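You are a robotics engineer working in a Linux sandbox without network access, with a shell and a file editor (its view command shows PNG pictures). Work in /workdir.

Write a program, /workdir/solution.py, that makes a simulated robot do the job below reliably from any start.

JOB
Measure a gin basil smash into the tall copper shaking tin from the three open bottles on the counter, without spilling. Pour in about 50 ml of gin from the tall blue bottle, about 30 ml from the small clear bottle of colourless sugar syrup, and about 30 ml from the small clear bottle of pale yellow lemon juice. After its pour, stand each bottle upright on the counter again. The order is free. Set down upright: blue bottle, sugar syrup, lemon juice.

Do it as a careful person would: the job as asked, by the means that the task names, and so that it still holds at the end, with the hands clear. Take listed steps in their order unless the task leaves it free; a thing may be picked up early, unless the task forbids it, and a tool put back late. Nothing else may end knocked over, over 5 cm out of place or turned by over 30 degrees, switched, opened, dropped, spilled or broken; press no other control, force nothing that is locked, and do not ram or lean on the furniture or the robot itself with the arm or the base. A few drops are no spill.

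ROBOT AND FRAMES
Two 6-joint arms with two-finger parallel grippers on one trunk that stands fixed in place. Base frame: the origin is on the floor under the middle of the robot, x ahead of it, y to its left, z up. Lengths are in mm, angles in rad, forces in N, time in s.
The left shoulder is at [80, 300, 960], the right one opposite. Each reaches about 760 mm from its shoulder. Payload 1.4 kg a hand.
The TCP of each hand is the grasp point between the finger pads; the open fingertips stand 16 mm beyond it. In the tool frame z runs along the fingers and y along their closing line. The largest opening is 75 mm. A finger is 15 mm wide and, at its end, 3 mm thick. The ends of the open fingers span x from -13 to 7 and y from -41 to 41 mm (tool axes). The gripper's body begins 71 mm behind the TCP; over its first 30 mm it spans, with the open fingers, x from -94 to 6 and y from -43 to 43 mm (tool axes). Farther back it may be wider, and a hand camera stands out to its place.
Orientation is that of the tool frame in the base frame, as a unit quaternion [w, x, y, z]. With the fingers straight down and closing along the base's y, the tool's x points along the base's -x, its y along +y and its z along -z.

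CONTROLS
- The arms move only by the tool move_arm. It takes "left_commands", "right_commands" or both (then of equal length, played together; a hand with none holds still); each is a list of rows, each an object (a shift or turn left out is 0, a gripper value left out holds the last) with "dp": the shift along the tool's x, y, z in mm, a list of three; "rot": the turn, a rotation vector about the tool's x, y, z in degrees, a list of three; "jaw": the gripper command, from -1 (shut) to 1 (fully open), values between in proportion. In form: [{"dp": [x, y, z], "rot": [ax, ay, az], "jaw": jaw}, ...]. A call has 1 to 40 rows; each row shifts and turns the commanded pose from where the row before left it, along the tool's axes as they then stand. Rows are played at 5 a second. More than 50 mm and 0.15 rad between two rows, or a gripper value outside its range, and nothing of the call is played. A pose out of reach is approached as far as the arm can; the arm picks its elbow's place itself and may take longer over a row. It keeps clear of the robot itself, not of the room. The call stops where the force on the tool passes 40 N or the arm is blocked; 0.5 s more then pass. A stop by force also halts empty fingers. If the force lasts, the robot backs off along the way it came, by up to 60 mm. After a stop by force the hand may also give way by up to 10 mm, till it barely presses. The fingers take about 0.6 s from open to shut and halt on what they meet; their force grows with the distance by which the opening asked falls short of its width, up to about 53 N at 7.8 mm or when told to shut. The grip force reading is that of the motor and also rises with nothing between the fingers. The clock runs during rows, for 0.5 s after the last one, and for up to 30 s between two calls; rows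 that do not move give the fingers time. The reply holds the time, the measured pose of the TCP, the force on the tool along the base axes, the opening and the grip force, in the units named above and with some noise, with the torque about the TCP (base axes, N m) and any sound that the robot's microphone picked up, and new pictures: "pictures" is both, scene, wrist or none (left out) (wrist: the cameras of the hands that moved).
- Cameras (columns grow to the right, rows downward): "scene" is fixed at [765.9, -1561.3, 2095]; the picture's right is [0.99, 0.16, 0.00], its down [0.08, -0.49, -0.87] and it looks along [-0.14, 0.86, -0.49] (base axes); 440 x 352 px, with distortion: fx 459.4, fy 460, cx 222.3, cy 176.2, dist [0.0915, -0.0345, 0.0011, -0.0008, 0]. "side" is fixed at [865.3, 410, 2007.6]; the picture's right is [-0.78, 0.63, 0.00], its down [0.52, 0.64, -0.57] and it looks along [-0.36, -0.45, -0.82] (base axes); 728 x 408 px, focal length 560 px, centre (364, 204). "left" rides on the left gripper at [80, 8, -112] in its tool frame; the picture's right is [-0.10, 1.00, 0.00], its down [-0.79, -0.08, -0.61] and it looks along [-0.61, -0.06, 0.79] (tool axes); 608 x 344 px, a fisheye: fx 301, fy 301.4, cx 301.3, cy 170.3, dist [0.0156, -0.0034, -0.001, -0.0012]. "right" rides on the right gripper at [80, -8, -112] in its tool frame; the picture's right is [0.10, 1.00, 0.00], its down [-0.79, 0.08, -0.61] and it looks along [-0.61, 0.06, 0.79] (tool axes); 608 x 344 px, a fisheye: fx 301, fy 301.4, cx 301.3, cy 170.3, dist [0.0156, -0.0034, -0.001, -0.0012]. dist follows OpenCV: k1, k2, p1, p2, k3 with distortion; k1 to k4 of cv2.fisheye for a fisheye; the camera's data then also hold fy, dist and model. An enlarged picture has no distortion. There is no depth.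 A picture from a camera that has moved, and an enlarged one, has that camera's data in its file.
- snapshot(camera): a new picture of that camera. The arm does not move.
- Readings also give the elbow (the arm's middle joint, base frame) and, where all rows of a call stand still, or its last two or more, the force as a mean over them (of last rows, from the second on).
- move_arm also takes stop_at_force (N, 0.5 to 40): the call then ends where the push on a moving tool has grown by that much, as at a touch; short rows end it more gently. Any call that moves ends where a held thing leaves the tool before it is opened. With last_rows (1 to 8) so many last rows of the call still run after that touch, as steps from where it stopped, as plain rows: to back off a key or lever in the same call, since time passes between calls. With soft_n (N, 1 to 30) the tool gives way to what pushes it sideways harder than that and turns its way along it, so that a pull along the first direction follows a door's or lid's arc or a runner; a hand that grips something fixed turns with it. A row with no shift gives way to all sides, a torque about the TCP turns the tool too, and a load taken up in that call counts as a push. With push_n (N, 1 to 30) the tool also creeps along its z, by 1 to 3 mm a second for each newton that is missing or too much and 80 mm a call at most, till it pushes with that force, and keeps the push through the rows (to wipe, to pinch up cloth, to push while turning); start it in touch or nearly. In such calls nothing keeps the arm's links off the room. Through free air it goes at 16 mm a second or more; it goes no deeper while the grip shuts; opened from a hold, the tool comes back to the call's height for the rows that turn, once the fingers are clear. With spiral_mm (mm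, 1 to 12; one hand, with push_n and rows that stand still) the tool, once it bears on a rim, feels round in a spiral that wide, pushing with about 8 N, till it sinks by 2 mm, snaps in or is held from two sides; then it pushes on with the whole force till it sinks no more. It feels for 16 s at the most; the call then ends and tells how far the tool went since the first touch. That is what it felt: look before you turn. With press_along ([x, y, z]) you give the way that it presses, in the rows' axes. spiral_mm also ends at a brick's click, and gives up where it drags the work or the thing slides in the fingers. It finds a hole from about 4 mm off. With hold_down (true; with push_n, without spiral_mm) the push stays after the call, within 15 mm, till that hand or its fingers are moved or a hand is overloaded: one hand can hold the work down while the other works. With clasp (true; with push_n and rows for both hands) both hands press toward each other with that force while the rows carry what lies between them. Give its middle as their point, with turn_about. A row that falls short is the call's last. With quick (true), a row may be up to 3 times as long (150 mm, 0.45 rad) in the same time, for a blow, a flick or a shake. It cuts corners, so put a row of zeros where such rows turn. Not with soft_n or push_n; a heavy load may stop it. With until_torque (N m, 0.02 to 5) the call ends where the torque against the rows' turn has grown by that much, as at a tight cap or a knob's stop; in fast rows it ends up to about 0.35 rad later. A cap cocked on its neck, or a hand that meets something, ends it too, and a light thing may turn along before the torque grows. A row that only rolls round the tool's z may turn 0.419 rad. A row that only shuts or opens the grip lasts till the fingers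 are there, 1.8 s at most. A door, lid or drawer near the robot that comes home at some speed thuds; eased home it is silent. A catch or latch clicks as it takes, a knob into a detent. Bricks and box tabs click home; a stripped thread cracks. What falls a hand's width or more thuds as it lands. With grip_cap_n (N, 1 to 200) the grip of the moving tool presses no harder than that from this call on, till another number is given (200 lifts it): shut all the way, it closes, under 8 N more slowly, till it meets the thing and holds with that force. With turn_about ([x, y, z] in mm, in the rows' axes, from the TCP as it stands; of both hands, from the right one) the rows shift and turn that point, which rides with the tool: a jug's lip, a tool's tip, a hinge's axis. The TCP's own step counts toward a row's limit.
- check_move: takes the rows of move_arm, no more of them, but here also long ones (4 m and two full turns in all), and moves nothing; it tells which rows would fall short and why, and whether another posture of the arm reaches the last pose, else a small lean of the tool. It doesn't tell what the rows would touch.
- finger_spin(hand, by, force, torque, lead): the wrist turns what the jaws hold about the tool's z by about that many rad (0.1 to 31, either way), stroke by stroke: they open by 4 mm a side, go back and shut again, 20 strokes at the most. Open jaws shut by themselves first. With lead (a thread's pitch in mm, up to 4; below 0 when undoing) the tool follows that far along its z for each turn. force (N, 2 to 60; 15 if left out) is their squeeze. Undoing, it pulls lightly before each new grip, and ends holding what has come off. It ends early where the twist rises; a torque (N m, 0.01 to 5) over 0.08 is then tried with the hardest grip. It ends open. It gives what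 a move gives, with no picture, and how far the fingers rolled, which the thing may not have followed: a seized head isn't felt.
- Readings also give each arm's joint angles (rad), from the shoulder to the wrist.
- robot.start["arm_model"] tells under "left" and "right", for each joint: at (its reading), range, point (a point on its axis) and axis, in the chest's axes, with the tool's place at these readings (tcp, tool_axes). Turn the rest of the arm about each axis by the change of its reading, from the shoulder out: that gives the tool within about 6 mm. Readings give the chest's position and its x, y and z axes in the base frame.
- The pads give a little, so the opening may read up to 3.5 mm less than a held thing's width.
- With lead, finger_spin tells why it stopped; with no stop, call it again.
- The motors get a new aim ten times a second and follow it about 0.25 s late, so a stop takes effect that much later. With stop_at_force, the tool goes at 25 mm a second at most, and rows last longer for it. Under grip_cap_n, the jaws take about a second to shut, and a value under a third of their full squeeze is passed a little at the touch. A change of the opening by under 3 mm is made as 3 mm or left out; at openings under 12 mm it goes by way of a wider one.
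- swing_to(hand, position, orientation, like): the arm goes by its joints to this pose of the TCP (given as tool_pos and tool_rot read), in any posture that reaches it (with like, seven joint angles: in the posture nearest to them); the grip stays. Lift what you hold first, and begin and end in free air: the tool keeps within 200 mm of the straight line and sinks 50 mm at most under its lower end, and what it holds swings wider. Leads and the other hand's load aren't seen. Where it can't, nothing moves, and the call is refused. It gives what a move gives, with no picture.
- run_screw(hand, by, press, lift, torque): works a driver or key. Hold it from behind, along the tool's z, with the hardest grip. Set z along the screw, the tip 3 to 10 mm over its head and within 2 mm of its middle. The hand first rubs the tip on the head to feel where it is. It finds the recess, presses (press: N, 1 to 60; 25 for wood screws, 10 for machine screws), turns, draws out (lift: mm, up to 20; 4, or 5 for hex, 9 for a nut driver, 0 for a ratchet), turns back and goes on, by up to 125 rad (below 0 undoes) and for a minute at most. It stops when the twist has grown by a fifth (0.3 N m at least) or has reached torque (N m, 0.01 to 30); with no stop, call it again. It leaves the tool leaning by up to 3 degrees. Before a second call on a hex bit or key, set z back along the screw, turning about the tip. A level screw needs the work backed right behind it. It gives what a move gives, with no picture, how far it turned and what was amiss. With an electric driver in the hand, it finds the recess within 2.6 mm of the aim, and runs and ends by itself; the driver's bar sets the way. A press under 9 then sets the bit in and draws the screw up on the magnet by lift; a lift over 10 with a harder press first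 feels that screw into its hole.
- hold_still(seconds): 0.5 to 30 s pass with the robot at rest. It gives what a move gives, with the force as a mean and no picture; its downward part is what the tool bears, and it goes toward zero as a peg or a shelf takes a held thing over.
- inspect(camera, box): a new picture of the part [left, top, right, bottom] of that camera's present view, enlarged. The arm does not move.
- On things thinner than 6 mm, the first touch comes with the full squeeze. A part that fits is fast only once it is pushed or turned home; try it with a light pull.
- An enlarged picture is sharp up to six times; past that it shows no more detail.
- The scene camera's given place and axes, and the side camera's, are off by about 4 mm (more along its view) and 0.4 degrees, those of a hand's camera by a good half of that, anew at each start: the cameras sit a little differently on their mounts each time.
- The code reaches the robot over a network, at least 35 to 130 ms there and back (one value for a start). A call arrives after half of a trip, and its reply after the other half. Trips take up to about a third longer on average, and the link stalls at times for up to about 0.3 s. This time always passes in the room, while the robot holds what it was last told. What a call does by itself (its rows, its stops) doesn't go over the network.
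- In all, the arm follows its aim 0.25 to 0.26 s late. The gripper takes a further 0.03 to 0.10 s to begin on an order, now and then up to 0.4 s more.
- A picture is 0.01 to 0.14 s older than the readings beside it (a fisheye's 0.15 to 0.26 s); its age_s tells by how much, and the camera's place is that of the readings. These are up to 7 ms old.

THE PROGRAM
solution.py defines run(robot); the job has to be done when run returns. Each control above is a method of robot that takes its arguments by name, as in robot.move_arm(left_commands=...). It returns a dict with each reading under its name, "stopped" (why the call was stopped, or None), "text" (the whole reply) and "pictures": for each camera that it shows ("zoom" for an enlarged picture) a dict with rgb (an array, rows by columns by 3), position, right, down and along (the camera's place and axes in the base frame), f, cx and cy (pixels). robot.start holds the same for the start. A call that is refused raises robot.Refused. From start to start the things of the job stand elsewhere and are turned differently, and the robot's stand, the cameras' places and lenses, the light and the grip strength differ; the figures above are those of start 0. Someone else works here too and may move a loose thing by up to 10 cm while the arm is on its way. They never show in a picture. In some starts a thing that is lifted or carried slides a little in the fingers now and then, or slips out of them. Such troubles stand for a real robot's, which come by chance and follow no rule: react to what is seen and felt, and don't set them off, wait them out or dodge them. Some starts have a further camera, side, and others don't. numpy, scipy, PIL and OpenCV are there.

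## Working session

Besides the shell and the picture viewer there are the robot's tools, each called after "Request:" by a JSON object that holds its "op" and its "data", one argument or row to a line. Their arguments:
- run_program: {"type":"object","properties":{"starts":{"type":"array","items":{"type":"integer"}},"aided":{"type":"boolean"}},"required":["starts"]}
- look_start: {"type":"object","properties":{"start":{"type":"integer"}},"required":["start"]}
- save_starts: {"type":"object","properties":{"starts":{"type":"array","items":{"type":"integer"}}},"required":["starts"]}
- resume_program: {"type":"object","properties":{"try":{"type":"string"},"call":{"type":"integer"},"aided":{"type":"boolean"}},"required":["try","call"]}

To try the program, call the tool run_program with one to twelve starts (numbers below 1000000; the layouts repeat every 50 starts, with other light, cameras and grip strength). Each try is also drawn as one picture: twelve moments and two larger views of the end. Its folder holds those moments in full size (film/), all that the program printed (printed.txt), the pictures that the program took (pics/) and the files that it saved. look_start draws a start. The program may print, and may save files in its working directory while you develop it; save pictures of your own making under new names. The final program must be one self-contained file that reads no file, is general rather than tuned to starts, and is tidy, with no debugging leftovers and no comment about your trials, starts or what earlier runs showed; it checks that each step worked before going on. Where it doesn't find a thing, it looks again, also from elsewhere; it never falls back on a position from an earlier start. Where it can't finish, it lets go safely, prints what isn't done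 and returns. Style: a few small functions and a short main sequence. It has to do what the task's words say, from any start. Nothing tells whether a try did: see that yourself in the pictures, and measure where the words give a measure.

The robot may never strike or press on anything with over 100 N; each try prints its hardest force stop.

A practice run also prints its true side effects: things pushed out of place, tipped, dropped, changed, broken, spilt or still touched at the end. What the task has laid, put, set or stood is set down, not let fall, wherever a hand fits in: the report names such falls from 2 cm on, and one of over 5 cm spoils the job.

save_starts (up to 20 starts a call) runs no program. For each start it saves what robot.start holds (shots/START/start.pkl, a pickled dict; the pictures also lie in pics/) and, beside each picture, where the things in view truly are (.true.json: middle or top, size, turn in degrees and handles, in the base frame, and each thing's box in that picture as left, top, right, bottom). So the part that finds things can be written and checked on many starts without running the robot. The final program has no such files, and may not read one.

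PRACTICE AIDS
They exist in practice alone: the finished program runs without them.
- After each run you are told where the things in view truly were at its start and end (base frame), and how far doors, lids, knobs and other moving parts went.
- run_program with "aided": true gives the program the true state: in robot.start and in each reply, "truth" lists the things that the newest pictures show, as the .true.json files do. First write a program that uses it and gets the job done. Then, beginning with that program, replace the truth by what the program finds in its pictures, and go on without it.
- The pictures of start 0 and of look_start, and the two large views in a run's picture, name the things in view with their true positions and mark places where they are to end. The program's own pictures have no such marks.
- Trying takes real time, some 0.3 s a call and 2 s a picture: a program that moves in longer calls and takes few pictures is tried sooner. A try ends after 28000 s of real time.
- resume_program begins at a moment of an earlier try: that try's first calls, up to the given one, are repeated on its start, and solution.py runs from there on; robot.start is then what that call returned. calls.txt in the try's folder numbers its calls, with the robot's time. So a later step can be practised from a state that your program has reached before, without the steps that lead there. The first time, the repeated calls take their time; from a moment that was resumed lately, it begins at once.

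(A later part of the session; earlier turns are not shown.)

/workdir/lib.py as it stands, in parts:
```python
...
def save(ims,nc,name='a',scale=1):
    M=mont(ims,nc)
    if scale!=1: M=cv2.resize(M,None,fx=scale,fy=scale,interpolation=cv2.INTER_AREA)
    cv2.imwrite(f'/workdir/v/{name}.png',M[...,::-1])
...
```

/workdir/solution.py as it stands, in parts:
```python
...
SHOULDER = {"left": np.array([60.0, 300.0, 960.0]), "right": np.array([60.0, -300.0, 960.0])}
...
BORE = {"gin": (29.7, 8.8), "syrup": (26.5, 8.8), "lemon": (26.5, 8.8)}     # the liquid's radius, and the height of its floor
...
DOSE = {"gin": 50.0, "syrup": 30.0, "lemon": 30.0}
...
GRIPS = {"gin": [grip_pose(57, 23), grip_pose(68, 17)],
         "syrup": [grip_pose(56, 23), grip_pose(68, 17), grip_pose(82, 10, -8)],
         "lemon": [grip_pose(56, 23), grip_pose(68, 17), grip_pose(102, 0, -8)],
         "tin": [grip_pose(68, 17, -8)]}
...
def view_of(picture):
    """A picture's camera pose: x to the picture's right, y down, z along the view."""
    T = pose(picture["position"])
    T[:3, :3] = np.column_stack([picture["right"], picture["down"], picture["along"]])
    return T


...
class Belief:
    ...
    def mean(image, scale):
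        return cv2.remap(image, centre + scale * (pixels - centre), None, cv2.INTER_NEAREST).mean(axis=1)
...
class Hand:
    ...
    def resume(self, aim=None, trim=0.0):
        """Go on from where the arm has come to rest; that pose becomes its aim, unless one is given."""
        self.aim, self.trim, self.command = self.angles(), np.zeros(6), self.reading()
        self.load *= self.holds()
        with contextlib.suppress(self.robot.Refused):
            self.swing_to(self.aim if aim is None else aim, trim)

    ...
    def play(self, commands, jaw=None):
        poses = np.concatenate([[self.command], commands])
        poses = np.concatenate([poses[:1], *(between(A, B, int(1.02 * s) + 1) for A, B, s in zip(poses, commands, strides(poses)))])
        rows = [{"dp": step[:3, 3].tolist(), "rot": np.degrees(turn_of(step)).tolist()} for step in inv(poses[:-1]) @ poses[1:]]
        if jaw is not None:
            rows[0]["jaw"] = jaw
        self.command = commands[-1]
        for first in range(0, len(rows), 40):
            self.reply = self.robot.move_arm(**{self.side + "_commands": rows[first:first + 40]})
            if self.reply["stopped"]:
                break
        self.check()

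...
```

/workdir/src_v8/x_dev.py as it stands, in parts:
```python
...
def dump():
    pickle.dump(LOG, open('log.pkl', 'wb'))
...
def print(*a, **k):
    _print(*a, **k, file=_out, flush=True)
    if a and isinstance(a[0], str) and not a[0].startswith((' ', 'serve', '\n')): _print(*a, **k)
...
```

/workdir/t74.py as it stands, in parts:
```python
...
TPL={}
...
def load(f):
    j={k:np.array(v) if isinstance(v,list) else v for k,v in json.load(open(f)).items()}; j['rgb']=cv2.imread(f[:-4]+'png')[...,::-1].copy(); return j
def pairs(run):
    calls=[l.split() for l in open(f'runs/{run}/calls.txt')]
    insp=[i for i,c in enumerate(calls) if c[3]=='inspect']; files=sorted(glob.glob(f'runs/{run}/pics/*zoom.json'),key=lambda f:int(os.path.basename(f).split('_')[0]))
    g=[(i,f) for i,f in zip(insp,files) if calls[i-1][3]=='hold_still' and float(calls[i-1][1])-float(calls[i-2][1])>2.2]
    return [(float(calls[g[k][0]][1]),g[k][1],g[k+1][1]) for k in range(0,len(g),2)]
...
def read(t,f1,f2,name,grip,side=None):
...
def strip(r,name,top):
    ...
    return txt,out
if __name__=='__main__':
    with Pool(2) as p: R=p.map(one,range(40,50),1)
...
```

Request:
{"op": "run_program", "data": {
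  "starts": [44,94,138,161,200,213,226,239,265,278,297],
  "aided": false
}}

```text
start 44: the program ran to its end; ended at 776 s after 322 calls; force stops 0; side effects: none; picture: runs/058_start44/film.png
truly, at the start (base frame, mm): gin bottle middle [420.0, -31.0, 1080.0], turned 9.0 degrees; copper tin middle [590.0, 6.0, 1028.0], turned 138.0 degrees; mixing counter top [740.0, -500.0, 940.0], turned -90.0 degrees; sugar syrup bottle middle [663.0, -183.0, 1038.0], turned -73.0 degrees; lemon juice bottle middle [537.0, 194.0, 1038.0], turned 152.0 degrees
truly, at the end (base frame, mm): gin bottle middle [416.0, -31.0, 1080.0], turned 12.0 degrees; copper tin middle [590.0, 6.0, 1028.0], turned 138.0 degrees; mixing counter top [740.0, -500.0, 940.0], turned -90.0 degrees; sugar syrup bottle middle [534.0, -237.0, 1038.0], turned -137.0 degrees; lemon juice bottle middle [537.0, 197.0, 1038.0], turned 151.0 degrees; double rocks glass middle [700.0, -410.0, 1014.0], turned -90.0 degrees
gin: 50 of 50 ml poured 
syrup: 29 of 30 ml poured 
lemon: 29 of 30 ml poured

start 94: the program ran to its end; ended at 1009 s after 414 calls; force stops 0; side effects: none; picture: runs/058_start94/film.png
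truly, at the start (base frame, mm): gin bottle middle [420.0, -31.0, 1080.0], turned 9.0 degrees; copper tin middle [590.0, 6.0, 1028.0], turned 138.0 degrees; mixing counter top [740.0, -500.0, 940.0], turned -90.0 degrees; sugar syrup bottle middle [663.0, -183.0, 1038.0], turned -73.0 degrees; lemon juice bottle middle [537.0, 194.0, 1038.0], turned 152.0 degrees
truly, at the end (base frame, mm): gin bottle middle [418.0, -29.0, 1080.0], turned 12.0 degrees; copper tin middle [590.0, 6.0, 1028.0], turned 138.0 degrees; mixing counter top [740.0, -500.0, 940.0], turned -90.0 degrees; sugar syrup bottle middle [504.0, -242.0, 1038.0], turned 164.0 degrees; lemon juice bottle middle [540.0, 192.0, 1038.0], turned 150.0 degrees; double rocks glass middle [700.0, -410.0, 1014.0], turned -90.0 degrees
gin: 51 of 50 ml poured 
syrup: 29 of 30 ml poured 
lemon: 31 of 30 ml poured

start 138: the program ran to its end; ended at 918 s after 369 calls; force stops 0; side effects: none; picture: runs/058_start138/film.png
truly, at the start (base frame, mm): gin bottle middle [409.0, -74.0, 1080.0], turned -111.0 degrees; copper tin middle [655.0, -52.0, 1028.0], turned -72.0 degrees; sugar syrup bottle middle [502.0, -306.0, 1038.0], turned -76.0 degrees; lemon juice bottle middle [554.0, 130.0, 1038.0], turned -121.0 degrees; lemon juicer middle [740.0, 280.0, 973.0], turned -90.0 degrees
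truly, at the end (base frame, mm): gin bottle middle [438.0, -11.0, 1080.0], turned -107.0 degrees; copper tin middle [655.0, -52.0, 1028.0], turned -72.0 degrees; mixing counter top [740.0, -600.0, 940.0], turned -90.0 degrees; sugar syrup bottle middle [495.0, -307.0, 1038.0], turned -134.0 degrees; lemon juice bottle middle [522.0, 141.0, 1038.0], turned -119.0 degrees
gin: 50 of 50 ml poured 
syrup: 28 of 30 ml poured 
lemon: 30 of 30 ml poured

start 161: the program ran to its end; ended at 1042 s after 437 calls; force stops 0; side effects: none; picture: runs/058_start161/film.png
truly, at the start (base frame, mm): gin bottle middle [436.0, -9.0, 1080.0], turned -103.0 degrees; copper tin middle [591.0, 21.0, 1028.0], turned -91.0 degrees; sugar syrup bottle middle [494.0, -117.0, 1038.0], turned -57.0 degrees; lemon juice bottle middle [474.0, 210.0, 1038.0], turned 16.0 degrees; lemon juicer middle [690.0, 380.0, 973.0], turned -90.0 degrees; double rocks glass middle [650.0, -410.0, 1014.0], turned -90.0 degrees; spring strainer middle [450.0, -852.0, 950.0], turned -90.0 degrees
truly, at the end (base frame, mm): gin bottle middle [434.0, -8.0, 1080.0], turned -117.0 degrees; copper tin middle [591.0, 21.0, 1028.0], turned -91.0 degrees; mixing counter top [690.0, -500.0, 940.0], turned -90.0 degrees; sugar syrup bottle middle [516.0, -167.0, 1038.0], turned -161.0 degrees; lemon juice bottle middle [475.0, 210.0, 1038.0], turned 10.0 degrees; double rocks glass middle [650.0, -410.0, 1014.0], turned -90.0 degrees; drip grate top [668.0, -485.0, 962.0], turned -90.0 degrees; lemon juicer middle [690.0, 380.0, 973.0], turned -90.0 degrees
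gin: 48 of 50 ml poured 
syrup: 29 of 30 ml poured 
lemon: 28 of 30 ml poured

start 200: the program ran to its end; ended at 1074 s after 428 calls; force stops 0; side effects: none; picture: runs/058_start200/film.png
truly, at the start (base frame, mm): gin bottle middle [490.0, 4.0, 1080.0], turned -100.0 degrees; copper tin middle [633.0, 29.0, 1028.0], turned -15.0 degrees; mixing counter top [740.0, -600.0, 940.0], turned -90.0 degrees; sugar syrup bottle middle [526.0, -210.0, 1038.0], turned 37.0 degrees; lemon juice bottle middle [759.0, 20.0, 1038.0], turned -31.0 degrees; lemon juicer middle [740.0, 280.0, 973.0], turned -90.0 degrees
truly, at the end (base frame, mm): gin bottle middle [445.0, -318.0, 1080.0], turned -123.0 degrees; copper tin middle [635.0, 22.0, 1028.0], turned -23.0 degrees; mixing counter top [740.0, -600.0, 940.0], turned -90.0 degrees; sugar syrup bottle middle [523.0, -209.0, 1038.0], turned 41.0 degrees; lemon juice bottle middle [448.0, 288.0, 1038.0], turned -22.0 degrees
Trouble: no hand can move the tin
gin: 52 of 50 ml poured 
syrup: 28 of 30 ml poured 
lemon: 30 of 30 ml poured

start 213: the program ran to its end; ended at 974 s after 410 calls; force stops 0; side effects: none; picture: runs/058_start213/film.png
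truly, at the start (base frame, mm): gin bottle middle [424.0, -193.0, 1080.0], turned -109.0 degrees; copper tin middle [453.0, -8.0, 1028.0], turned -170.0 degrees; mixing counter top [690.0, -550.0, 940.0], turned -90.0 degrees; sugar syrup bottle middle [612.0, -198.0, 1038.0], turned -38.0 degrees; lemon juice bottle middle [539.0, 165.0, 1038.0], turned -160.0 degrees; lemon juicer middle [690.0, 330.0, 973.0], turned -90.0 degrees; double rocks glass middle [650.0, -460.0, 1014.0], turned -90.0 degrees
truly, at the end (base frame, mm): gin bottle middle [428.0, -195.0, 1080.0], turned -83.0 degrees; copper tin middle [453.0, -8.0, 1028.0], turned -170.0 degrees; mixing counter top [690.0, -550.0, 940.0], turned -90.0 degrees; sugar syrup bottle middle [512.0, -319.0, 1038.0], turned -155.0 degrees; lemon juice bottle middle [538.0, 167.0, 1038.0], turned -161.0 degrees; double rocks glass middle [650.0, -460.0, 1014.0], turned -90.0 degrees; lemon juicer middle [690.0, 330.0, 973.0], turned -90.0 degrees
gin: 50 of 50 ml poured 
syrup: 29 of 30 ml poured 
lemon: 30 of 30 ml poured

start 226: the program ran to its end; ended at 898 s after 375 calls; force stops 0; side effects: none; picture: runs/058_start226/film.png
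truly, at the start (base frame, mm): gin bottle middle [533.0, -105.0, 1080.0], turned -17.0 degrees; copper tin middle [659.0, 32.0, 1028.0], turned -82.0 degrees; mixing counter top [740.0, -550.0, 940.0], turned -90.0 degrees; sugar syrup bottle middle [662.0, -153.0, 1038.0], turned -112.0 degrees; lemon juice bottle middle [552.0, 26.0, 1038.0], turned -86.0 degrees; lemon juicer middle [740.0, 330.0, 973.0], turned -90.0 degrees
truly, at the end (base frame, mm): gin bottle middle [523.0, -317.0, 1080.0], turned -38.0 degrees; copper tin middle [659.0, 32.0, 1028.0], turned -82.0 degrees; mixing counter top [740.0, -550.0, 940.0], turned -90.0 degrees; sugar syrup bottle middle [521.0, -96.0, 1038.0], turned -159.0 degrees; lemon juice bottle middle [526.0, 66.0, 1038.0], turned -84.0 degrees; double rocks glass middle [700.0, -460.0, 1014.0], turned -90.0 degrees
gin: 49 of 50 ml poured 
syrup: 28 of 30 ml poured 
lemon: 28 of 30 ml poured

start 239: the program ran to its end; ended at 836 s after 348 calls; force stops 0; side effects: none; picture: runs/058_start239/film.png
truly, at the start (base frame, mm): gin bottle middle [432.0, 64.0, 1080.0], turned -144.0 degrees; copper tin middle [677.0, 65.0, 1028.0], turned -67.0 degrees; sugar syrup bottle middle [529.0, -253.0, 1038.0], turned 25.0 degrees; lemon juice bottle middle [609.0, 317.0, 1038.0], turned 167.0 degrees; spring strainer middle [450.0, -802.0, 950.0], turned -90.0 degrees; lemon juicer middle [690.0, 430.0, 973.0], turned -90.0 degrees; double rocks glass middle [650.0, -360.0, 1014.0], turned -90.0 degrees; shaker tin middle [675.0, -525.0, 1050.0], turned -90.0 degrees
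truly, at the end (base frame, mm): gin bottle middle [427.0, 58.0, 1080.0], turned -141.0 degrees; copper tin middle [677.0, 65.0, 1028.0], turned -67.0 degrees; sugar syrup bottle middle [529.0, -249.0, 1038.0], turned 27.0 degrees; lemon juice bottle middle [605.0, 320.0, 1038.0], turned 163.0 degrees; double rocks glass middle [650.0, -360.0, 1014.0], turned -90.0 degrees; drip grate top [668.0, -435.0, 962.0], turned -90.0 degrees; shaker tin middle [675.0, -525.0, 1050.0], turned -90.0 degrees; small shaker tin middle [675.0, -525.0, 1183.0], turned -90.0 degrees; lemon juicer middle [690.0, 430.0, 973.0], turned -90.0 degrees
gin: 59 of 50 ml poured 
syrup: 30 of 30 ml poured 
lemon: 30 of 30 ml poured

start 265: the program ran to its end; ended at 1594 s after 705 calls; force stops 0; side effects: none; picture: runs/058_start265/film.png
truly, at the start (base frame, mm): gin bottle middle [460.0, -75.0, 1080.0], turned -125.0 degrees; copper tin middle [662.0, -85.0, 1028.0], turned 21.0 degrees; mixing counter top [690.0, -550.0, 940.0], turned -90.0 degrees; sugar syrup bottle middle [459.0, -287.0, 1038.0], turned 155.0 degrees; lemon juice bottle middle [541.0, 88.0, 1038.0], turned -59.0 degrees; lemon juicer middle [690.0, 330.0, 973.0], turned -90.0 degrees; double rocks glass middle [650.0, -460.0, 1014.0], turned -90.0 degrees; drip grate top [668.0, -535.0, 962.0], turned -90.0 degrees
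truly, at the end (base frame, mm): gin bottle middle [435.0, 225.0, 1080.0], turned -139.0 degrees; copper tin middle [662.0, -85.0, 1028.0], turned 21.0 degrees; mixing counter top [690.0, -550.0, 940.0], turned -90.0 degrees; sugar syrup bottle middle [451.0, -288.0, 1038.0], turned 159.0 degrees; lemon juice bottle middle [497.0, 43.0, 1038.0], turned -120.0 degrees; double rocks glass middle [650.0, -460.0, 1014.0], turned -90.0 degrees; lemon juicer middle [690.0, 330.0, 973.0], turned -90.0 degrees; drip grate top [668.0, -535.0, 962.0], turned -90.0 degrees
Trouble: stopped (right hand): the held thing left the tool; the commanded pose is now the measured one
Trouble: stopped (right hand): the held thing left the tool; the commanded pose is now the measured one
Trouble: stopped (right hand): the held thing left the tool; the commanded pose is now the measured one
gin: 48 of 50 ml poured 
syrup: 29 of 30 ml poured 
lemon: 30 of 30 ml poured

start 278: the program ran to its end; ended at 905 s after 374 calls; force stops 0; side effects: none; picture: runs/058_start278/film.png
truly, at the start (base frame, mm): gin bottle middle [460.0, -48.0, 1080.0], turned -140.0 degrees; copper tin middle [634.0, 25.0, 1028.0], turned 19.0 degrees; mixing counter top [740.0, -500.0, 940.0], turned -90.0 degrees; sugar syrup bottle middle [502.0, -225.0, 1038.0], turned -162.0 degrees; lemon juice bottle middle [577.0, 196.0, 1038.0], turned -79.0 degrees; lemon juicer middle [740.0, 380.0, 973.0], turned -90.0 degrees
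truly, at the end (base frame, mm): gin bottle middle [443.0, -10.0, 1080.0], turned -133.0 degrees; copper tin middle [634.0, 25.0, 1028.0], turned 19.0 degrees; mixing counter top [740.0, -500.0, 940.0], turned -90.0 degrees; sugar syrup bottle middle [506.0, -224.0, 1038.0], turned -161.0 degrees; lemon juice bottle middle [561.0, 184.0, 1038.0], turned 161.0 degrees; double rocks glass middle [700.0, -410.0, 1014.0], turned -90.0 degrees
gin: 48 of 50 ml poured 
syrup: 29 of 30 ml poured 
lemon: 30 of 30 ml poured

start 297: the program ran to its end; ended at 1136 s after 448 calls; force stops 0; side effects: none; picture: runs/058_start297/film.png
truly, at the start (base frame, mm): gin bottle middle [485.0, -148.0, 1080.0], turned 49.0 degrees; copper tin middle [528.0, 77.0, 1028.0], turned -17.0 degrees; sugar syrup bottle middle [666.0, -78.0, 1038.0], turned 157.0 degrees; lemon juice bottle middle [628.0, 108.0, 1038.0], turned -100.0 degrees; lemon juicer middle [740.0, 380.0, 973.0], turned -90.0 degrees
truly, at the end (base frame, mm): gin bottle middle [436.0, -314.0, 1080.0], turned -44.0 degrees; copper tin middle [531.0, 81.0, 1028.0], turned -19.0 degrees; mixing counter top [740.0, -500.0, 940.0], turned -90.0 degrees; sugar syrup bottle middle [514.0, -234.0, 1038.0], turned 103.0 degrees; lemon juice bottle middle [513.0, -85.0, 1038.0], turned -65.0 degrees; double rocks glass middle [700.0, -410.0, 1014.0], turned -90.0 degrees
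gin: 48 of 50 ml poured 
syrup: 29 of 30 ml poured 
lemon: 29 of 30 ml poured
```

```bash
cd /workdir; md5sum solution.py final_v8.py runs/058_start297/solution.py; cat > t79.py <<'EOF'
from t74 import *
STARTS=[44,94,138,161,200,213,226,239,265,278,297]
def yellow(p):
    im=cv2.GaussianBlur(np.log(p['rgb'][60:300,200:420].astype(np.float32)+10),(0,0),2); r,g,b=np.moveaxis(im,2,0)
    return np.mean((b-r>.25)), np.mean((g-b>.22)&(np.abs(r-g)<.13))
def grips(run):
    calls=[l.split() for l in open(f'runs/{run}/calls.txt')]
    tips=[float(c[1]) for i,c in enumerate(calls[:-2]) if c[3]=='inspect' and calls[i-1][3]=='inspect' and calls[i+1][3]=='swing_to' and calls[i+2][3]=='move_arm']
    G=[]
    for p in pairs(run):
        if G and p[0]-G[-1][-1][0]<35: G[-1].append(p)
        else: G.append([p])
    out={n:[] for n in DOSE}; txt=''
    for g in G:
        bl,ye=np.mean([yellow(load(f)) for p in (g[0],g[-1]) for f in p[1:]],axis=0)
        n='gin' if bl>.4 else 'lemon' if ye>.1 else 'syrup'; txt+=f' {n[0]}{len(g)}({ye:.2f})'
        out[n]+=[(*p,any(0<t-p[0]<14 for t in tips)) for p in g]
    return out,txt
def side_of(a,b,n):
    P=[load(a),load(b)]
    def off(s):
        c=np.mean([(view_of(p)@inv(view_of(TPL[s,n=='gin']))@GRIPS[n][0])[:2,3] for p in P],axis=0)
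        return abs(norm(c-SHOULDER[s][:2])-435)
    return min(SHOULDER,key=off)
def job(j):
    s,n,tag,(t,a,b,_)=j; side=side_of(a,b,n)
    for g in GRIPS[n][:2]:
        r=read(t,a,b,n,g,side)
        if r:
            im=strip(r,n,100); cv2.putText(im,f"{s} {n[0]} {tag} {r['level']:.1f}",(28,14),0,.42,(255,255,0),1)
            return s,n,tag,float(r['level']),float(r['ratio']),side,im
    return s,n,tag,np.nan,0,side,None
if __name__=='__main__':
    J=[]
    for s in STARTS:
        G,txt=grips(f'058_start{s}'); print(s,txt,flush=True)
        for n in DOSE:
            k=[p[3] for p in G[n]].index(True)
            J+=[(s,n,'full',p) for p in G[n][k-1:k+1]]+[(s,n,'end',p) for p in G[n][-2:]]
    with Pool(2) as p: R=p.map(job,J,1)
    pickle.dump(R,open('t79.pkl','wb'))
    for s in STARTS:
        txt=f'{s}:'
        for n in DOSE:
            f,e=([r for r in R if r[:3]==(s,n,tag)] for tag in ('full','end'))
            ml=np.pi*BORE[n][0]**2/1000*(np.nanmean([r[3] for r in f])-np.nanmean([r[3] for r in e]))
            txt+=f"  {n} {[round(r[3],1) for r in f]}{f[0][5][0]}->{[round(r[3],1) for r in e]}{e[0][5][0]} = {ml:.0f}"
        print(txt)
    for name,part in (('a',STARTS[:6]),('b',STARTS[6:])):
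        ims=[]
        for s in part:
            for n in DOSE:
                for tag in ('full','end'):
                    c=[r for r in R if r[:3]==(s,n,tag) and r[6] is not None]
                    ims.append(max(c,key=lambda r:r[4])[6] if c else np.zeros((416,170,3),np.uint8))
        save(ims,12,name,.9)
EOF
time timeout 570 python t79.py
```

```text
83ec077e38c1dd6a504e213ae673a3b1  solution.py
83ec077e38c1dd6a504e213ae673a3b1  final_v8.py
83ec077e38c1dd6a504e213ae673a3b1  runs/058_start297/solution.py
44  g10(0.00) l8(0.55) s2(0.01) s10(0.01)
94  g10(0.00) s1(0.02) s1(0.02) l10(0.50) s2(0.03) s12(0.00)
138  g14(0.00) s2(0.00) s8(0.00) s12(0.07)
Traceback (most recent call last):
  File "/workdir/t79.py", line 38, in <module>
    k=[p[3] for p in G[n]].index(True)
ValueError: True is not in list

real	0m2.710s
user	0m1.399s
sys	0m0.917s
```

```bash
cd /workdir; md5sum solution.py final_v8.py; cat t79.py; echo ------; cat t74.py | head -120
```

```text
83ec077e38c1dd6a504e213ae673a3b1  solution.py
83ec077e38c1dd6a504e213ae673a3b1  final_v8.py
from t74 import *
STARTS=[44,94,138,161,200,213,226,239,265,278,297]
def yellow(p):
    im=cv2.GaussianBlur(np.log(p['rgb'][60:300,200:420].astype(np.float32)+10),(0,0),2); r,g,b=np.moveaxis(im,2,0)
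    return np.mean((b-r>.25)), np.mean((g-b>.22)&(np.abs(r-g)<.13))
def grips(run):
    calls=[l.split() for l in open(f'runs/{run}/calls.txt')]
    tips=[float(c[1]) for i,c in enumerate(calls[:-2]) if c[3]=='inspect' and calls[i-1][3]=='inspect' and calls[i+1][3]=='swing_to' and calls[i+2][3]=='move_arm']
    G=[]
    for p in pairs(run):
        if G and p[0]-G[-1][-1][0]<35: G[-1].append(p)
        else: G.append([p])
    out={n:[] for n in DOSE}; txt=''
    for g in G:
        bl,ye=np.mean([yellow(load(f)) for p in (g[0],g[-1]) for f in p[1:]],axis=0)
        n='gin' if bl>.4 else 'lemon' if ye>.1 else 'syrup'; txt+=f' {n[0]}{len(g)}({ye:.2f})'
        out[n]+=[(*p,any(0<t-p[0]<14 for t in tips)) for p in g]
    return out,txt
def side_of(a,b,n):
    P=[load(a),load(b)]
    def off(s):
        c=np.mean([(view_of(p)@inv(view_of(TPL[s,n=='gin']))@GRIPS[n][0])[:2,3] for p in P],axis=0)
        return abs(norm(c-SHOULDER[s][:2])-435)
    return min(SHOULDER,key=off)
def job(j):
    s,n,tag,(t,a,b,_)=j; side=side_of(a,b,n)
    for g in GRIPS[n][:2]:
        r=read(t,a,b,n,g,side)
        if r:
            im=strip(r,n,100); cv2.putText(im,f"{s} {n[0]} {tag} {r['level']:.1f}",(28,14),0,.42,(255,255,0),1)
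            return s,n,tag,float(r['level']),float(r['ratio']),side,im
    return s,n,tag,np.nan,0,side,None
if __name__=='__main__':
    J=[]
    for s in STARTS:
        G,txt=grips(f'058_start{s}'); print(s,txt,flush=True)
        for n in DOSE:
            k=[p[3] for p in G[n]].index(True)
            J+=[(s,n,'full',p) for p in G[n][k-1:k+1]]+[(s,n,'end',p) for p in G[n][-2:]]
    with Pool(2) as p: R=p.map(job,J,1)
    pickle.dump(R,open('t79.pkl','wb'))
    for s in STARTS:
        txt=f'{s}:'
        for n in DOSE:
            f,e=([r for r in R if r[:3]==(s,n,tag)] for tag in ('full','end'))
            ml=np.pi*BORE[n][0]**2/1000*(np.nanmean([r[3] for r in f])-np.nanmean([r[3] for r in e]))
            txt+=f"  {n} {[round(r[3],1) for r in f]}{f[0][5][0]}->{[round(r[3],1) for r in e]}{e[0][5][0]} = {ml:.0f}"
        print(txt)
    for name,part in (('a',STARTS[:6]),('b',STARTS[6:])):
        ims=[]
        for s in part:
            for n in DOSE:
                for tag in ('full','end'):
                    c=[r for r in R if r[:3]==(s,n,tag) and r[6] is not None]
                    ims.append(max(c,key=lambda r:r[4])[6] if c else np.zeros((416,170,3),np.uint8))
        save(ims,12,name,.9)
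------
import os; os.environ['OMP_NUM_THREADS']=os.environ['OPENBLAS_NUM_THREADS']='1'
from lib import *
import json
from multiprocessing import Pool
exec(''.join(l for l in src('a_geo','b_plan','d_cam','e_fit','g_level').splitlines(True) if not l.rstrip().endswith('# dev')))
TPL={}
for run,L in logs('05[56]*'):
    for e in L:
        if e['tag']=='level':
            p={k:v for k,v in e['pictures'][0].items() if k!='rgb'}; TPL.setdefault((e['side'],e['name']=='gin'),p)
for run,L in logs('053_start81'):
    for e in L:
        if e['tag']=='level':
            p={k:v for k,v in e['pictures'][0].items() if k!='rgb'}; TPL.setdefault((e['side'],e['name']=='gin'),p)
def load(f):
    j={k:np.array(v) if isinstance(v,list) else v for k,v in json.load(open(f)).items()}; j['rgb']=cv2.imread(f[:-4]+'png')[...,::-1].copy(); return j
def pairs(run):
    calls=[l.split() for l in open(f'runs/{run}/calls.txt')]
    insp=[i for i,c in enumerate(calls) if c[3]=='inspect']; files=sorted(glob.glob(f'runs/{run}/pics/*zoom.json'),key=lambda f:int(os.path.basename(f).split('_')[0]))
    g=[(i,f) for i,f in zip(insp,files) if calls[i-1][3]=='hold_still' and float(calls[i-1][1])-float(calls[i-2][1])>2.2]
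    return [(float(calls[g[k][0]][1]),g[k][1],g[k+1][1]) for k in range(0,len(g),2)]
def which(p):
    im=np.log(p['rgb'][150:300,230:380].astype(float)+10); r,g,b=np.median(im,axis=(0,1)); low=np.median(im[:50],axis=(0,1))
    low=np.median(np.log(p['rgb'][125:165,250:350].astype(float)+10),axis=(0,1))
    return 'gin' if b-r>.25 else 'lemon' if low[1]-low[2]>.25 else 'syrup'
def read(t,f1,f2,name,grip,side=None):
    P=[load(f1),load(f2)]; best=None
    # side: the one whose implied tool pose is within the joint limits and nearer to its shoulder
    side=side or min(SHOULDER,key=lambda s:abs(norm((P[0]['position']-SHOULDER[s])[:2])-300))
    V=view_of(TPL[side,name=='gin']); tools=[view_of(p)@inv(V) for p in P]; pics=[carried(p,inv(T)) for p,T in zip(P,tools)]; level=51
    for _ in range(2):
        grip,seen=fit_held(pics,name,grip,level)
        if not seen: return None
        views=[(carried(p,inv(grip)),T[2,:3]@grip[:3,:3]) for p,T in zip(pics,tools)]
        S=np.array([sum(level_scores(v,name,u+[0,l,0]) for v,u in views) for l in np.linspace(-.1,.1,11)])*(LEVELS>16)
        k,j=np.unravel_index(S.argmax(),S.shape); level=LEVELS[j]; lean=np.linspace(-.1,.1,11)[k]
    sc=S.max(0); return dict(t=t,level=level,ratio=sc.max()/sc[np.abs(LEVELS-level)>3].max(),views=views,lean=lean,slid=slid(grip),side=side)
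def strip(r,name,top):
    H=np.arange(top,-4,-.25); cols=[]
    for v,u in r['views']:
        a=wall(v,BORE[name][0],H,u+[0,r['lean'],0]); b=wall(v,BORE[name][0],H); a[H<18]=b[H<18]
        a=a-a.mean(); im=np.clip(128+a/max(a.std(),.05)*55,0,255).astype(np.uint8); cols.append(im)
    im=np.hstack([np.zeros((len(H),26,3),np.uint8)]+cols)
    for h in range(0,int(top),5):
        y=int((top-h)*4); im[y,18:30]=255
        if h%10==0: cv2.putText(im,str(h),(0,y+4),0,.36,(255,255,255))
    for h in (r['level'],8.8): y=int((top-h)*4); im[y,26:34]=im[y,94:102]=im[y,-8:]=(255,0,0)
    return im
def one(s):
    run=f'057_start{s}'; G={n:[] for n in DOSE}; out=[]; txt=f'{s}:'
    for t,a,b in pairs(run): G[which(load(a))].append((t,a,b))
    for n in DOSE:
        res=[]
        for seq in (G[n],G[n][::-1]):
            got=[]
            for t,a,b in seq[:10]:
                for g in GRIPS[n][:2]:
                    r=read(t,a,b,n,g)
                    if r: break
                if r and r['ratio']>1.6: got.append(r)
                if len(got)==2: break
            res.append(got)
        if not all(res): txt+=f'  {n} ??'; continue
        area=np.pi*BORE[n][0]**2/1000
        txt+=f"  {n} {[round(float(r['level']),1) for r in res[0]]}@{res[0][0]['t']:.0f}->{[round(float(r['level']),1) for r in res[1]]}@{res[1][0]['t']:.0f} = {area*(np.mean([r['level'] for r in res[0]])-np.mean([r['level'] for r in res[1]])):.1f} ml"
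        for got in res:
            im=strip(got[0],n,100); cv2.putText(im,f"{s} {n} {got[0]['level']:.1f}",(30,14),0,.45,(255,255,0),1); out.append(im)
    return txt,out
if __name__=='__main__':
    with Pool(2) as p: R=p.map(one,range(40,50),1)
    for t,_ in R: print(t)
    pickle.dump(R,open('t74.pkl','wb'))
    save(sum([r[1] for r in R[:6]],[]),12,'a'); save(sum([r[1] for r in R[6:]],[]),12,'b')
```

```bash
cd /workdir; sed -i "s/ye>.1 else/ye>.05 else/" t79.py; timeout 200 python -c "
from t79 import *
for s in STARTS:
    G,txt=grips(f'058_start{s}'); print(s,txt,{n:(len(G[n]),sum(p[3] for p in G[n])) for n in G},flush=True)
"
```

```text
44  g10(0.00) l8(0.55) s2(0.01) s10(0.01) {'gin': (10, 4), 'syrup': (12, 4), 'lemon': (8, 3)}
94  g10(0.00) s1(0.02) s1(0.02) l10(0.50) s2(0.03) s12(0.00) {'gin': (10, 4), 'syrup': (16, 5), 'lemon': (10, 4)}
138  g14(0.00) s2(0.00) s8(0.00) l12(0.07) {'gin': (14, 5), 'syrup': (10, 3), 'lemon': (12, 5)}
161  g12(0.00) s2(0.03) s11(0.02) l10(0.55) l4(0.51) s2(0.01) {'gin': (12, 5), 'syrup': (15, 4), 'lemon': (14, 5)}
200  g12(0.00) s10(0.00) l10(0.55) {'gin': (12, 5), 'syrup': (10, 4), 'lemon': (10, 4)}
213  g11(0.00) l10(0.46) s2(0.00) s2(0.00) s2(0.00) s10(0.00) {'gin': (11, 4), 'syrup': (16, 4), 'lemon': (10, 4)}
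226  g12(0.00) l10(0.38) s1(0.03) s1(0.03) s10(0.01) {'gin': (12, 5), 'syrup': (12, 4), 'lemon': (10, 4)}
239  g10(0.00) g2(0.00) l10(0.56) s12(0.00) {'gin': (12, 4), 'syrup': (12, 5), 'lemon': (10, 4)}
265  g3(0.00) g15(0.00) s8(0.00) l2(0.30) s6(0.00) l4(0.52) l6(0.52) l6(0.47) {'gin': (18, 7), 'syrup': (14, 5), 'lemon': (18, 5)}
278  g10(0.00) s10(0.01) l2(0.43) l2(0.44) l10(0.56) {'gin': (10, 4), 'syrup': (10, 4), 'lemon': (14, 4)}
297  g3(0.00) g13(0.00) s12(0.00) l10(0.46) {'gin': (16, 5), 'syrup': (12, 5), 'lemon': (10, 4)}
```

```bash
cd /workdir; timeout 560 python t79.py 2>&1 | tail -24
```

```text
44  g10(0.00) l8(0.55) s2(0.01) s10(0.01)
94  g10(0.00) s1(0.02) s1(0.02) l10(0.50) s2(0.03) s12(0.00)
138  g14(0.00) s2(0.00) s8(0.00) l12(0.07)
161  g12(0.00) s2(0.03) s11(0.02) l10(0.55) l4(0.51) s2(0.01)
200  g12(0.00) s10(0.00) l10(0.55)
213  g11(0.00) l10(0.46) s2(0.00) s2(0.00) s2(0.00) s10(0.00)
226  g12(0.00) l10(0.38) s1(0.03) s1(0.03) s10(0.01)
239  g10(0.00) g2(0.00) l10(0.56) s12(0.00)
265  g3(0.00) g15(0.00) s8(0.00) l2(0.30) s6(0.00) l4(0.52) l6(0.52) l6(0.47)
278  g10(0.00) s10(0.01) l2(0.43) l2(0.44) l10(0.56)
297  g3(0.00) g13(0.00) s12(0.00) l10(0.46)
44:  gin [82.6, 82.6]r->[64.4, 64.4]r = 50  syrup [49.8, 49.8]r->[36.2, 36.2]r = 30  lemon [49.4, 49.2]l->[36.2, 36.2]l = 29
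94:  gin [84.0, 84.2]r->[65.4, 65.2]r = 52  syrup [52.2, 52.2]r->[38.6, 38.8]r = 30  lemon [51.2, 51.2]l->[37.8, 37.8]l = 30
138:  gin [113.2, nan]l->[96.2, 95.2]l = 48  syrup [61.6, 61.6]r->[48.8, 49.0]r = 28  lemon [63.4, 62.0]r->[49.0, 49.4]r = 30
161:  gin [85.0, 85.0]r->[67.0, 67.6]r = 49  syrup [56.8, 56.8]r->[43.6, 43.6]r = 29  lemon [54.4, 54.6]l->[41.4, 41.4]l = 29
200:  gin [80.4, 80.6]r->[62.0, 61.8]r = 52  syrup [56.0, 56.8]r->[43.6, 43.6]r = 28  lemon [57.0, 57.2]l->[42.6, 42.6]l = 32
213:  gin [80.6, 80.4]r->[62.6, 62.6]r = 50  syrup [51.6, 51.8]r->[38.6, 38.6]r = 29  lemon [52.6, 52.2]l->[39.0, 39.0]l = 30
226:  gin [91.6, 91.2]r->[72.8, 73.0]r = 51  syrup [65.6, 65.8]r->[52.4, 52.6]r = 29  lemon [65.2, 65.0]l->[51.8, 52.6]l = 28
239:  gin [87.8, 87.6]l->[66.2, 66.2]l = 60  syrup [57.6, 57.6]r->[44.2, 44.2]r = 30  lemon [52.6, 52.6]l->[38.8, 39.0]l = 30
265:  gin [73.6, 73.2]r->[58.2, 58.0]l = 42  syrup [51.2, 51.4]r->[38.2, 38.2]r = 29  lemon [59.2, 59.2]r->[46.6, 45.8]r = 29
278:  gin [87.8, 88.4]r->[70.2, 70.4]r = 49  syrup [55.8, 55.8]r->[42.4, 42.2]r = 30  lemon [51.0, 51.0]l->[37.6, 37.0]l = 30
297:  gin [99.2, 98.8]r->[82.4, 81.8]r = 47  syrup [55.4, 55.6]r->[42.2, 41.6]r = 30  lemon [62.0, 61.2]l->[48.2, 48.6]l = 29
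```

View /workdir/v/b.png

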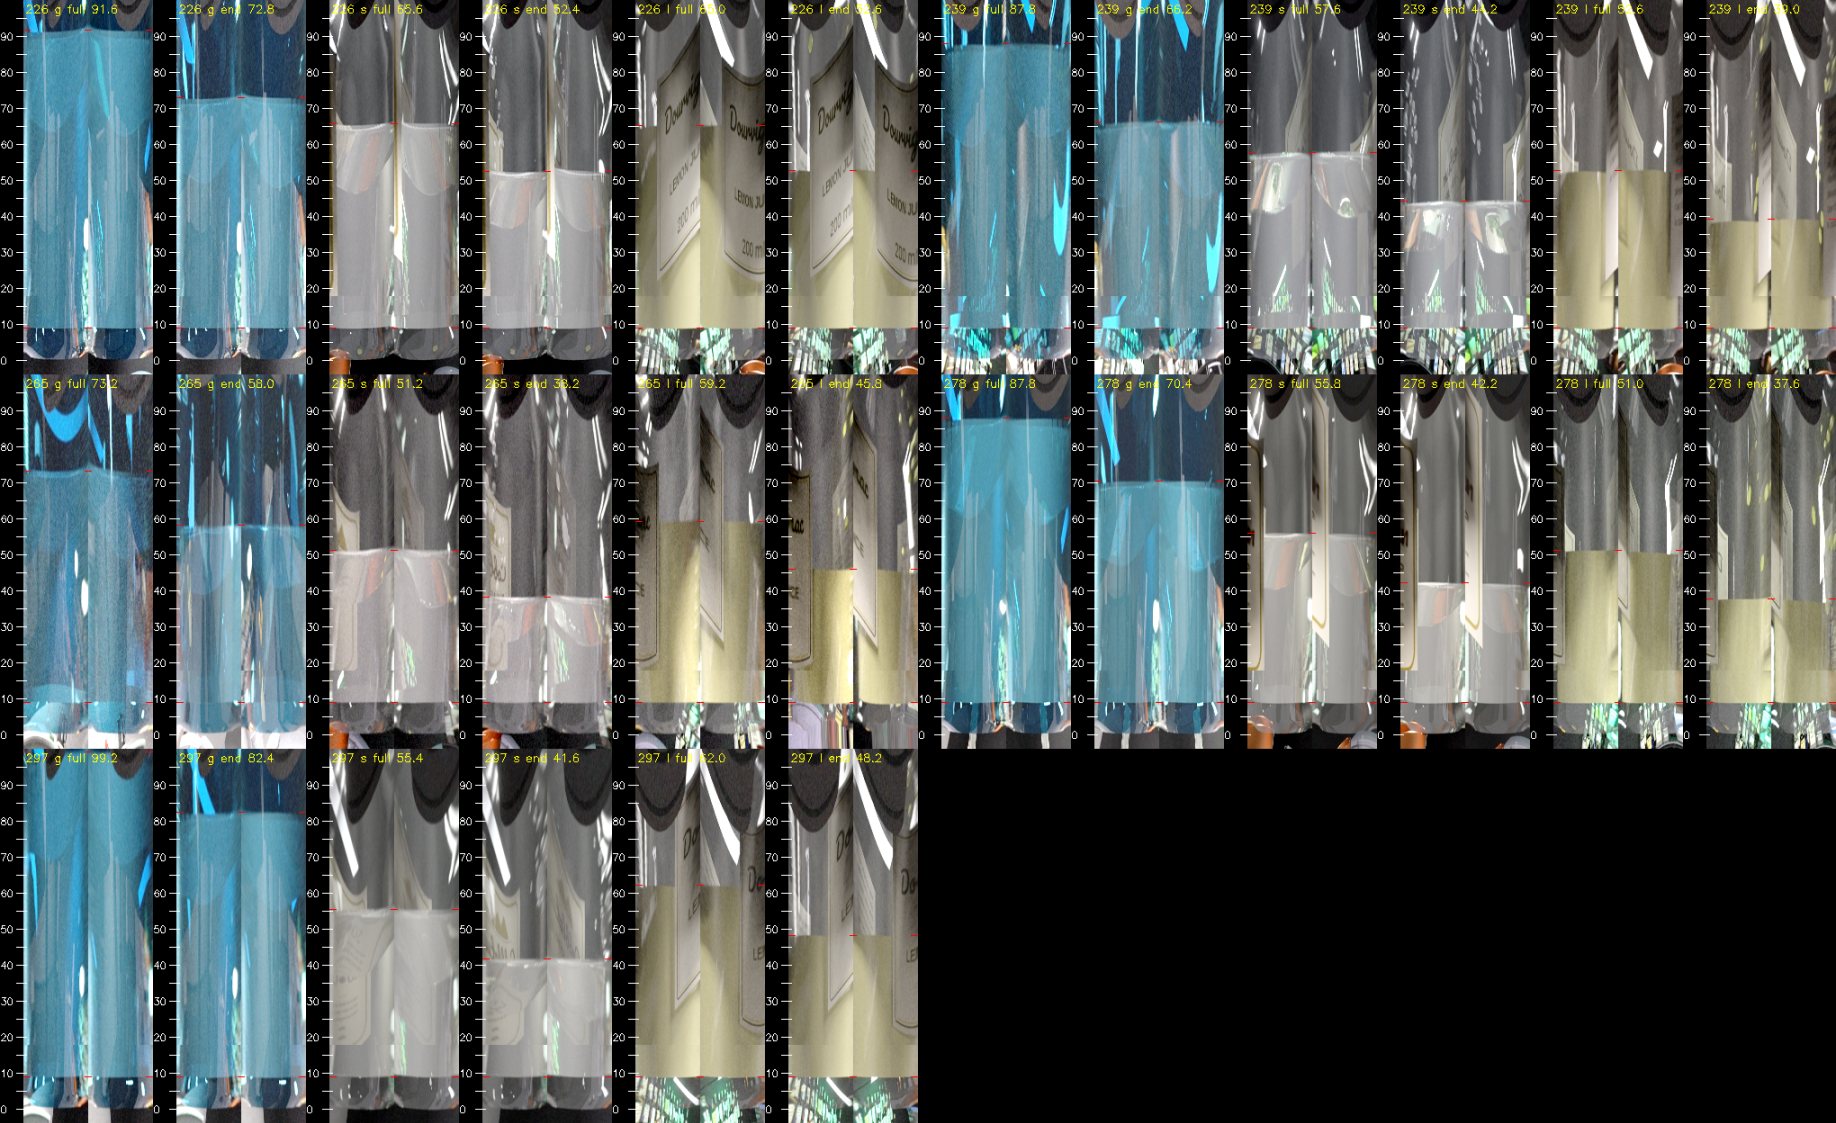

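```bash
cd /workdir; cat runs/058_start265/printed.txt; echo; cat runs/058_start239/printed.txt; ls runs/058_start265; cat t75.py
```

```text
Trouble: stopped (right hand): the held thing left the tool; the commanded pose is now the measured one
Trouble: stopped (right hand): the held thing left the tool; the commanded pose is now the measured one
Trouble: stopped (right hand): the held thing left the tool; the commanded pose is now the measured one
gin: 48 of 50 ml poured 
syrup: 29 of 30 ml poured 
lemon: 30 of 30 ml poured 

gin: 59 of 50 ml poured 
syrup: 30 of 30 ml poured 
lemon: 30 of 30 ml poured 
calls.txt
film
film.png
pics
printed.txt
solution.py
from t74 import *
s=sys.argv[1]; ims=[]
for k,(t,a,b) in enumerate(pairs(f'057_start{s}')):
    p=load(a); n=which(p); im=p['rgb'][::-1,::-1][60:600,130:480]; im=(255*(im/255.)**.6).astype(np.uint8)
    im=cv2.resize(im,None,fx=.42,fy=.42,interpolation=cv2.INTER_AREA).copy(); cv2.putText(im,f'{k} {t:.0f} {n[0]}',(3,13),0,.45,(255,255,0)); ims.append(im)
save(ims,13,'c'+s)
```

```bash
cd /workdir; cat > t80.py <<'E'
from t79 import *
def job2(j):
    side,(t,a,b,tip)=j
    for g in GRIPS['gin'][:2]:
        r=read(t,a,b,'gin',g,side)
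        if r:
            im=strip(r,'gin',100); cv2.putText(im,f"{t:.0f} {side[0]} {r['level']:.1f}",(28,14),0,.42,(255,255,0),1)
            return side,t,tip,float(r['level']),float(r['ratio']),im
    return side,t,tip,np.nan,0,np.zeros((416,170,3),np.uint8)
if __name__=='__main__':
    G,_=grips('058_start265'); S=G['gin']
    for p in S: print(round(p[0]),p[3],side_of(p[1],p[2],'gin'),os.path.basename(p[1]),np.round(load(p[1])['position']))
    J=[(side,p) for side in ('left','right') for p in S[:6]+S[-2:]]
    with Pool(2) as p: R=p.map(job2,J,1)
    for r in R: print(r[:5])
    save([r[5] for r in R],8,'c',1)
E
timeout 400 python t80.py
```

```text
86 False right 048_zoom.json [ 357. -148. 1124.]
100 True right 056_zoom.json [ 357. -148. 1124.]
124 False right 068_zoom.json [ 355. -148. 1124.]
224 False left 127_zoom.json [ 262.   74. 1110.]
238 False left 134_zoom.json [ 262.   74. 1110.]
253 True left 141_zoom.json [ 262.   74. 1110.]
277 False left 151_zoom.json [ 262.   74. 1110.]
291 True left 158_zoom.json [ 262.   74. 1110.]
314 False left 168_zoom.json [ 262.   73. 1112.]
326 True left 175_zoom.json [ 262.   73. 1110.]
351 False left 185_zoom.json [ 262.   73. 1111.]
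366 True left 192_zoom.json [ 263.   73. 1111.]
390 False left 202_zoom.json [ 262.   73. 1113.]
404 True left 208_zoom.json [ 263.   74. 1111.]
428 False left 218_zoom.json [ 263.   72. 1112.]
442 True left 225_zoom.json [ 262.   73. 1112.]
466 False left 235_zoom.json [ 262.   73. 1112.]
480 False left 241_zoom.json [ 263.   73. 1112.]
('left', 85.7, False, nan, 0)
('left', 99.6, True, 72.60000000000007, 1.0536327362060547)
('left', 123.5, False, nan, 0)
('left', 224.1, False, 74.80000000000007, 2.263530731201172)
('left', 238.4, False, 74.80000000000007, 2.5289406776428223)
('left', 252.7, True, 74.80000000000007, 2.4263250827789307)
('left', 466.3, False, 58.20000000000005, 2.2419421672821045)
('left', 480.5, False, 58.00000000000006, 2.5147159099578857)
('right', 85.7, False, 73.60000000000007, 3.5270252227783203)
('right', 99.6, True, 73.20000000000007, 4.087424278259277)
('right', 123.5, False, nan, 0)
('right', 224.1, False, 52.40000000000005, 1.0272451639175415)
('right', 238.4, False, 72.80000000000007, 1.0304845571517944)
('right', 252.7, True, 104.6000000000001, 1.14789617061615)
('right', 466.3, False, nan, 0)
('right', 480.5, False, nan, 0)
```

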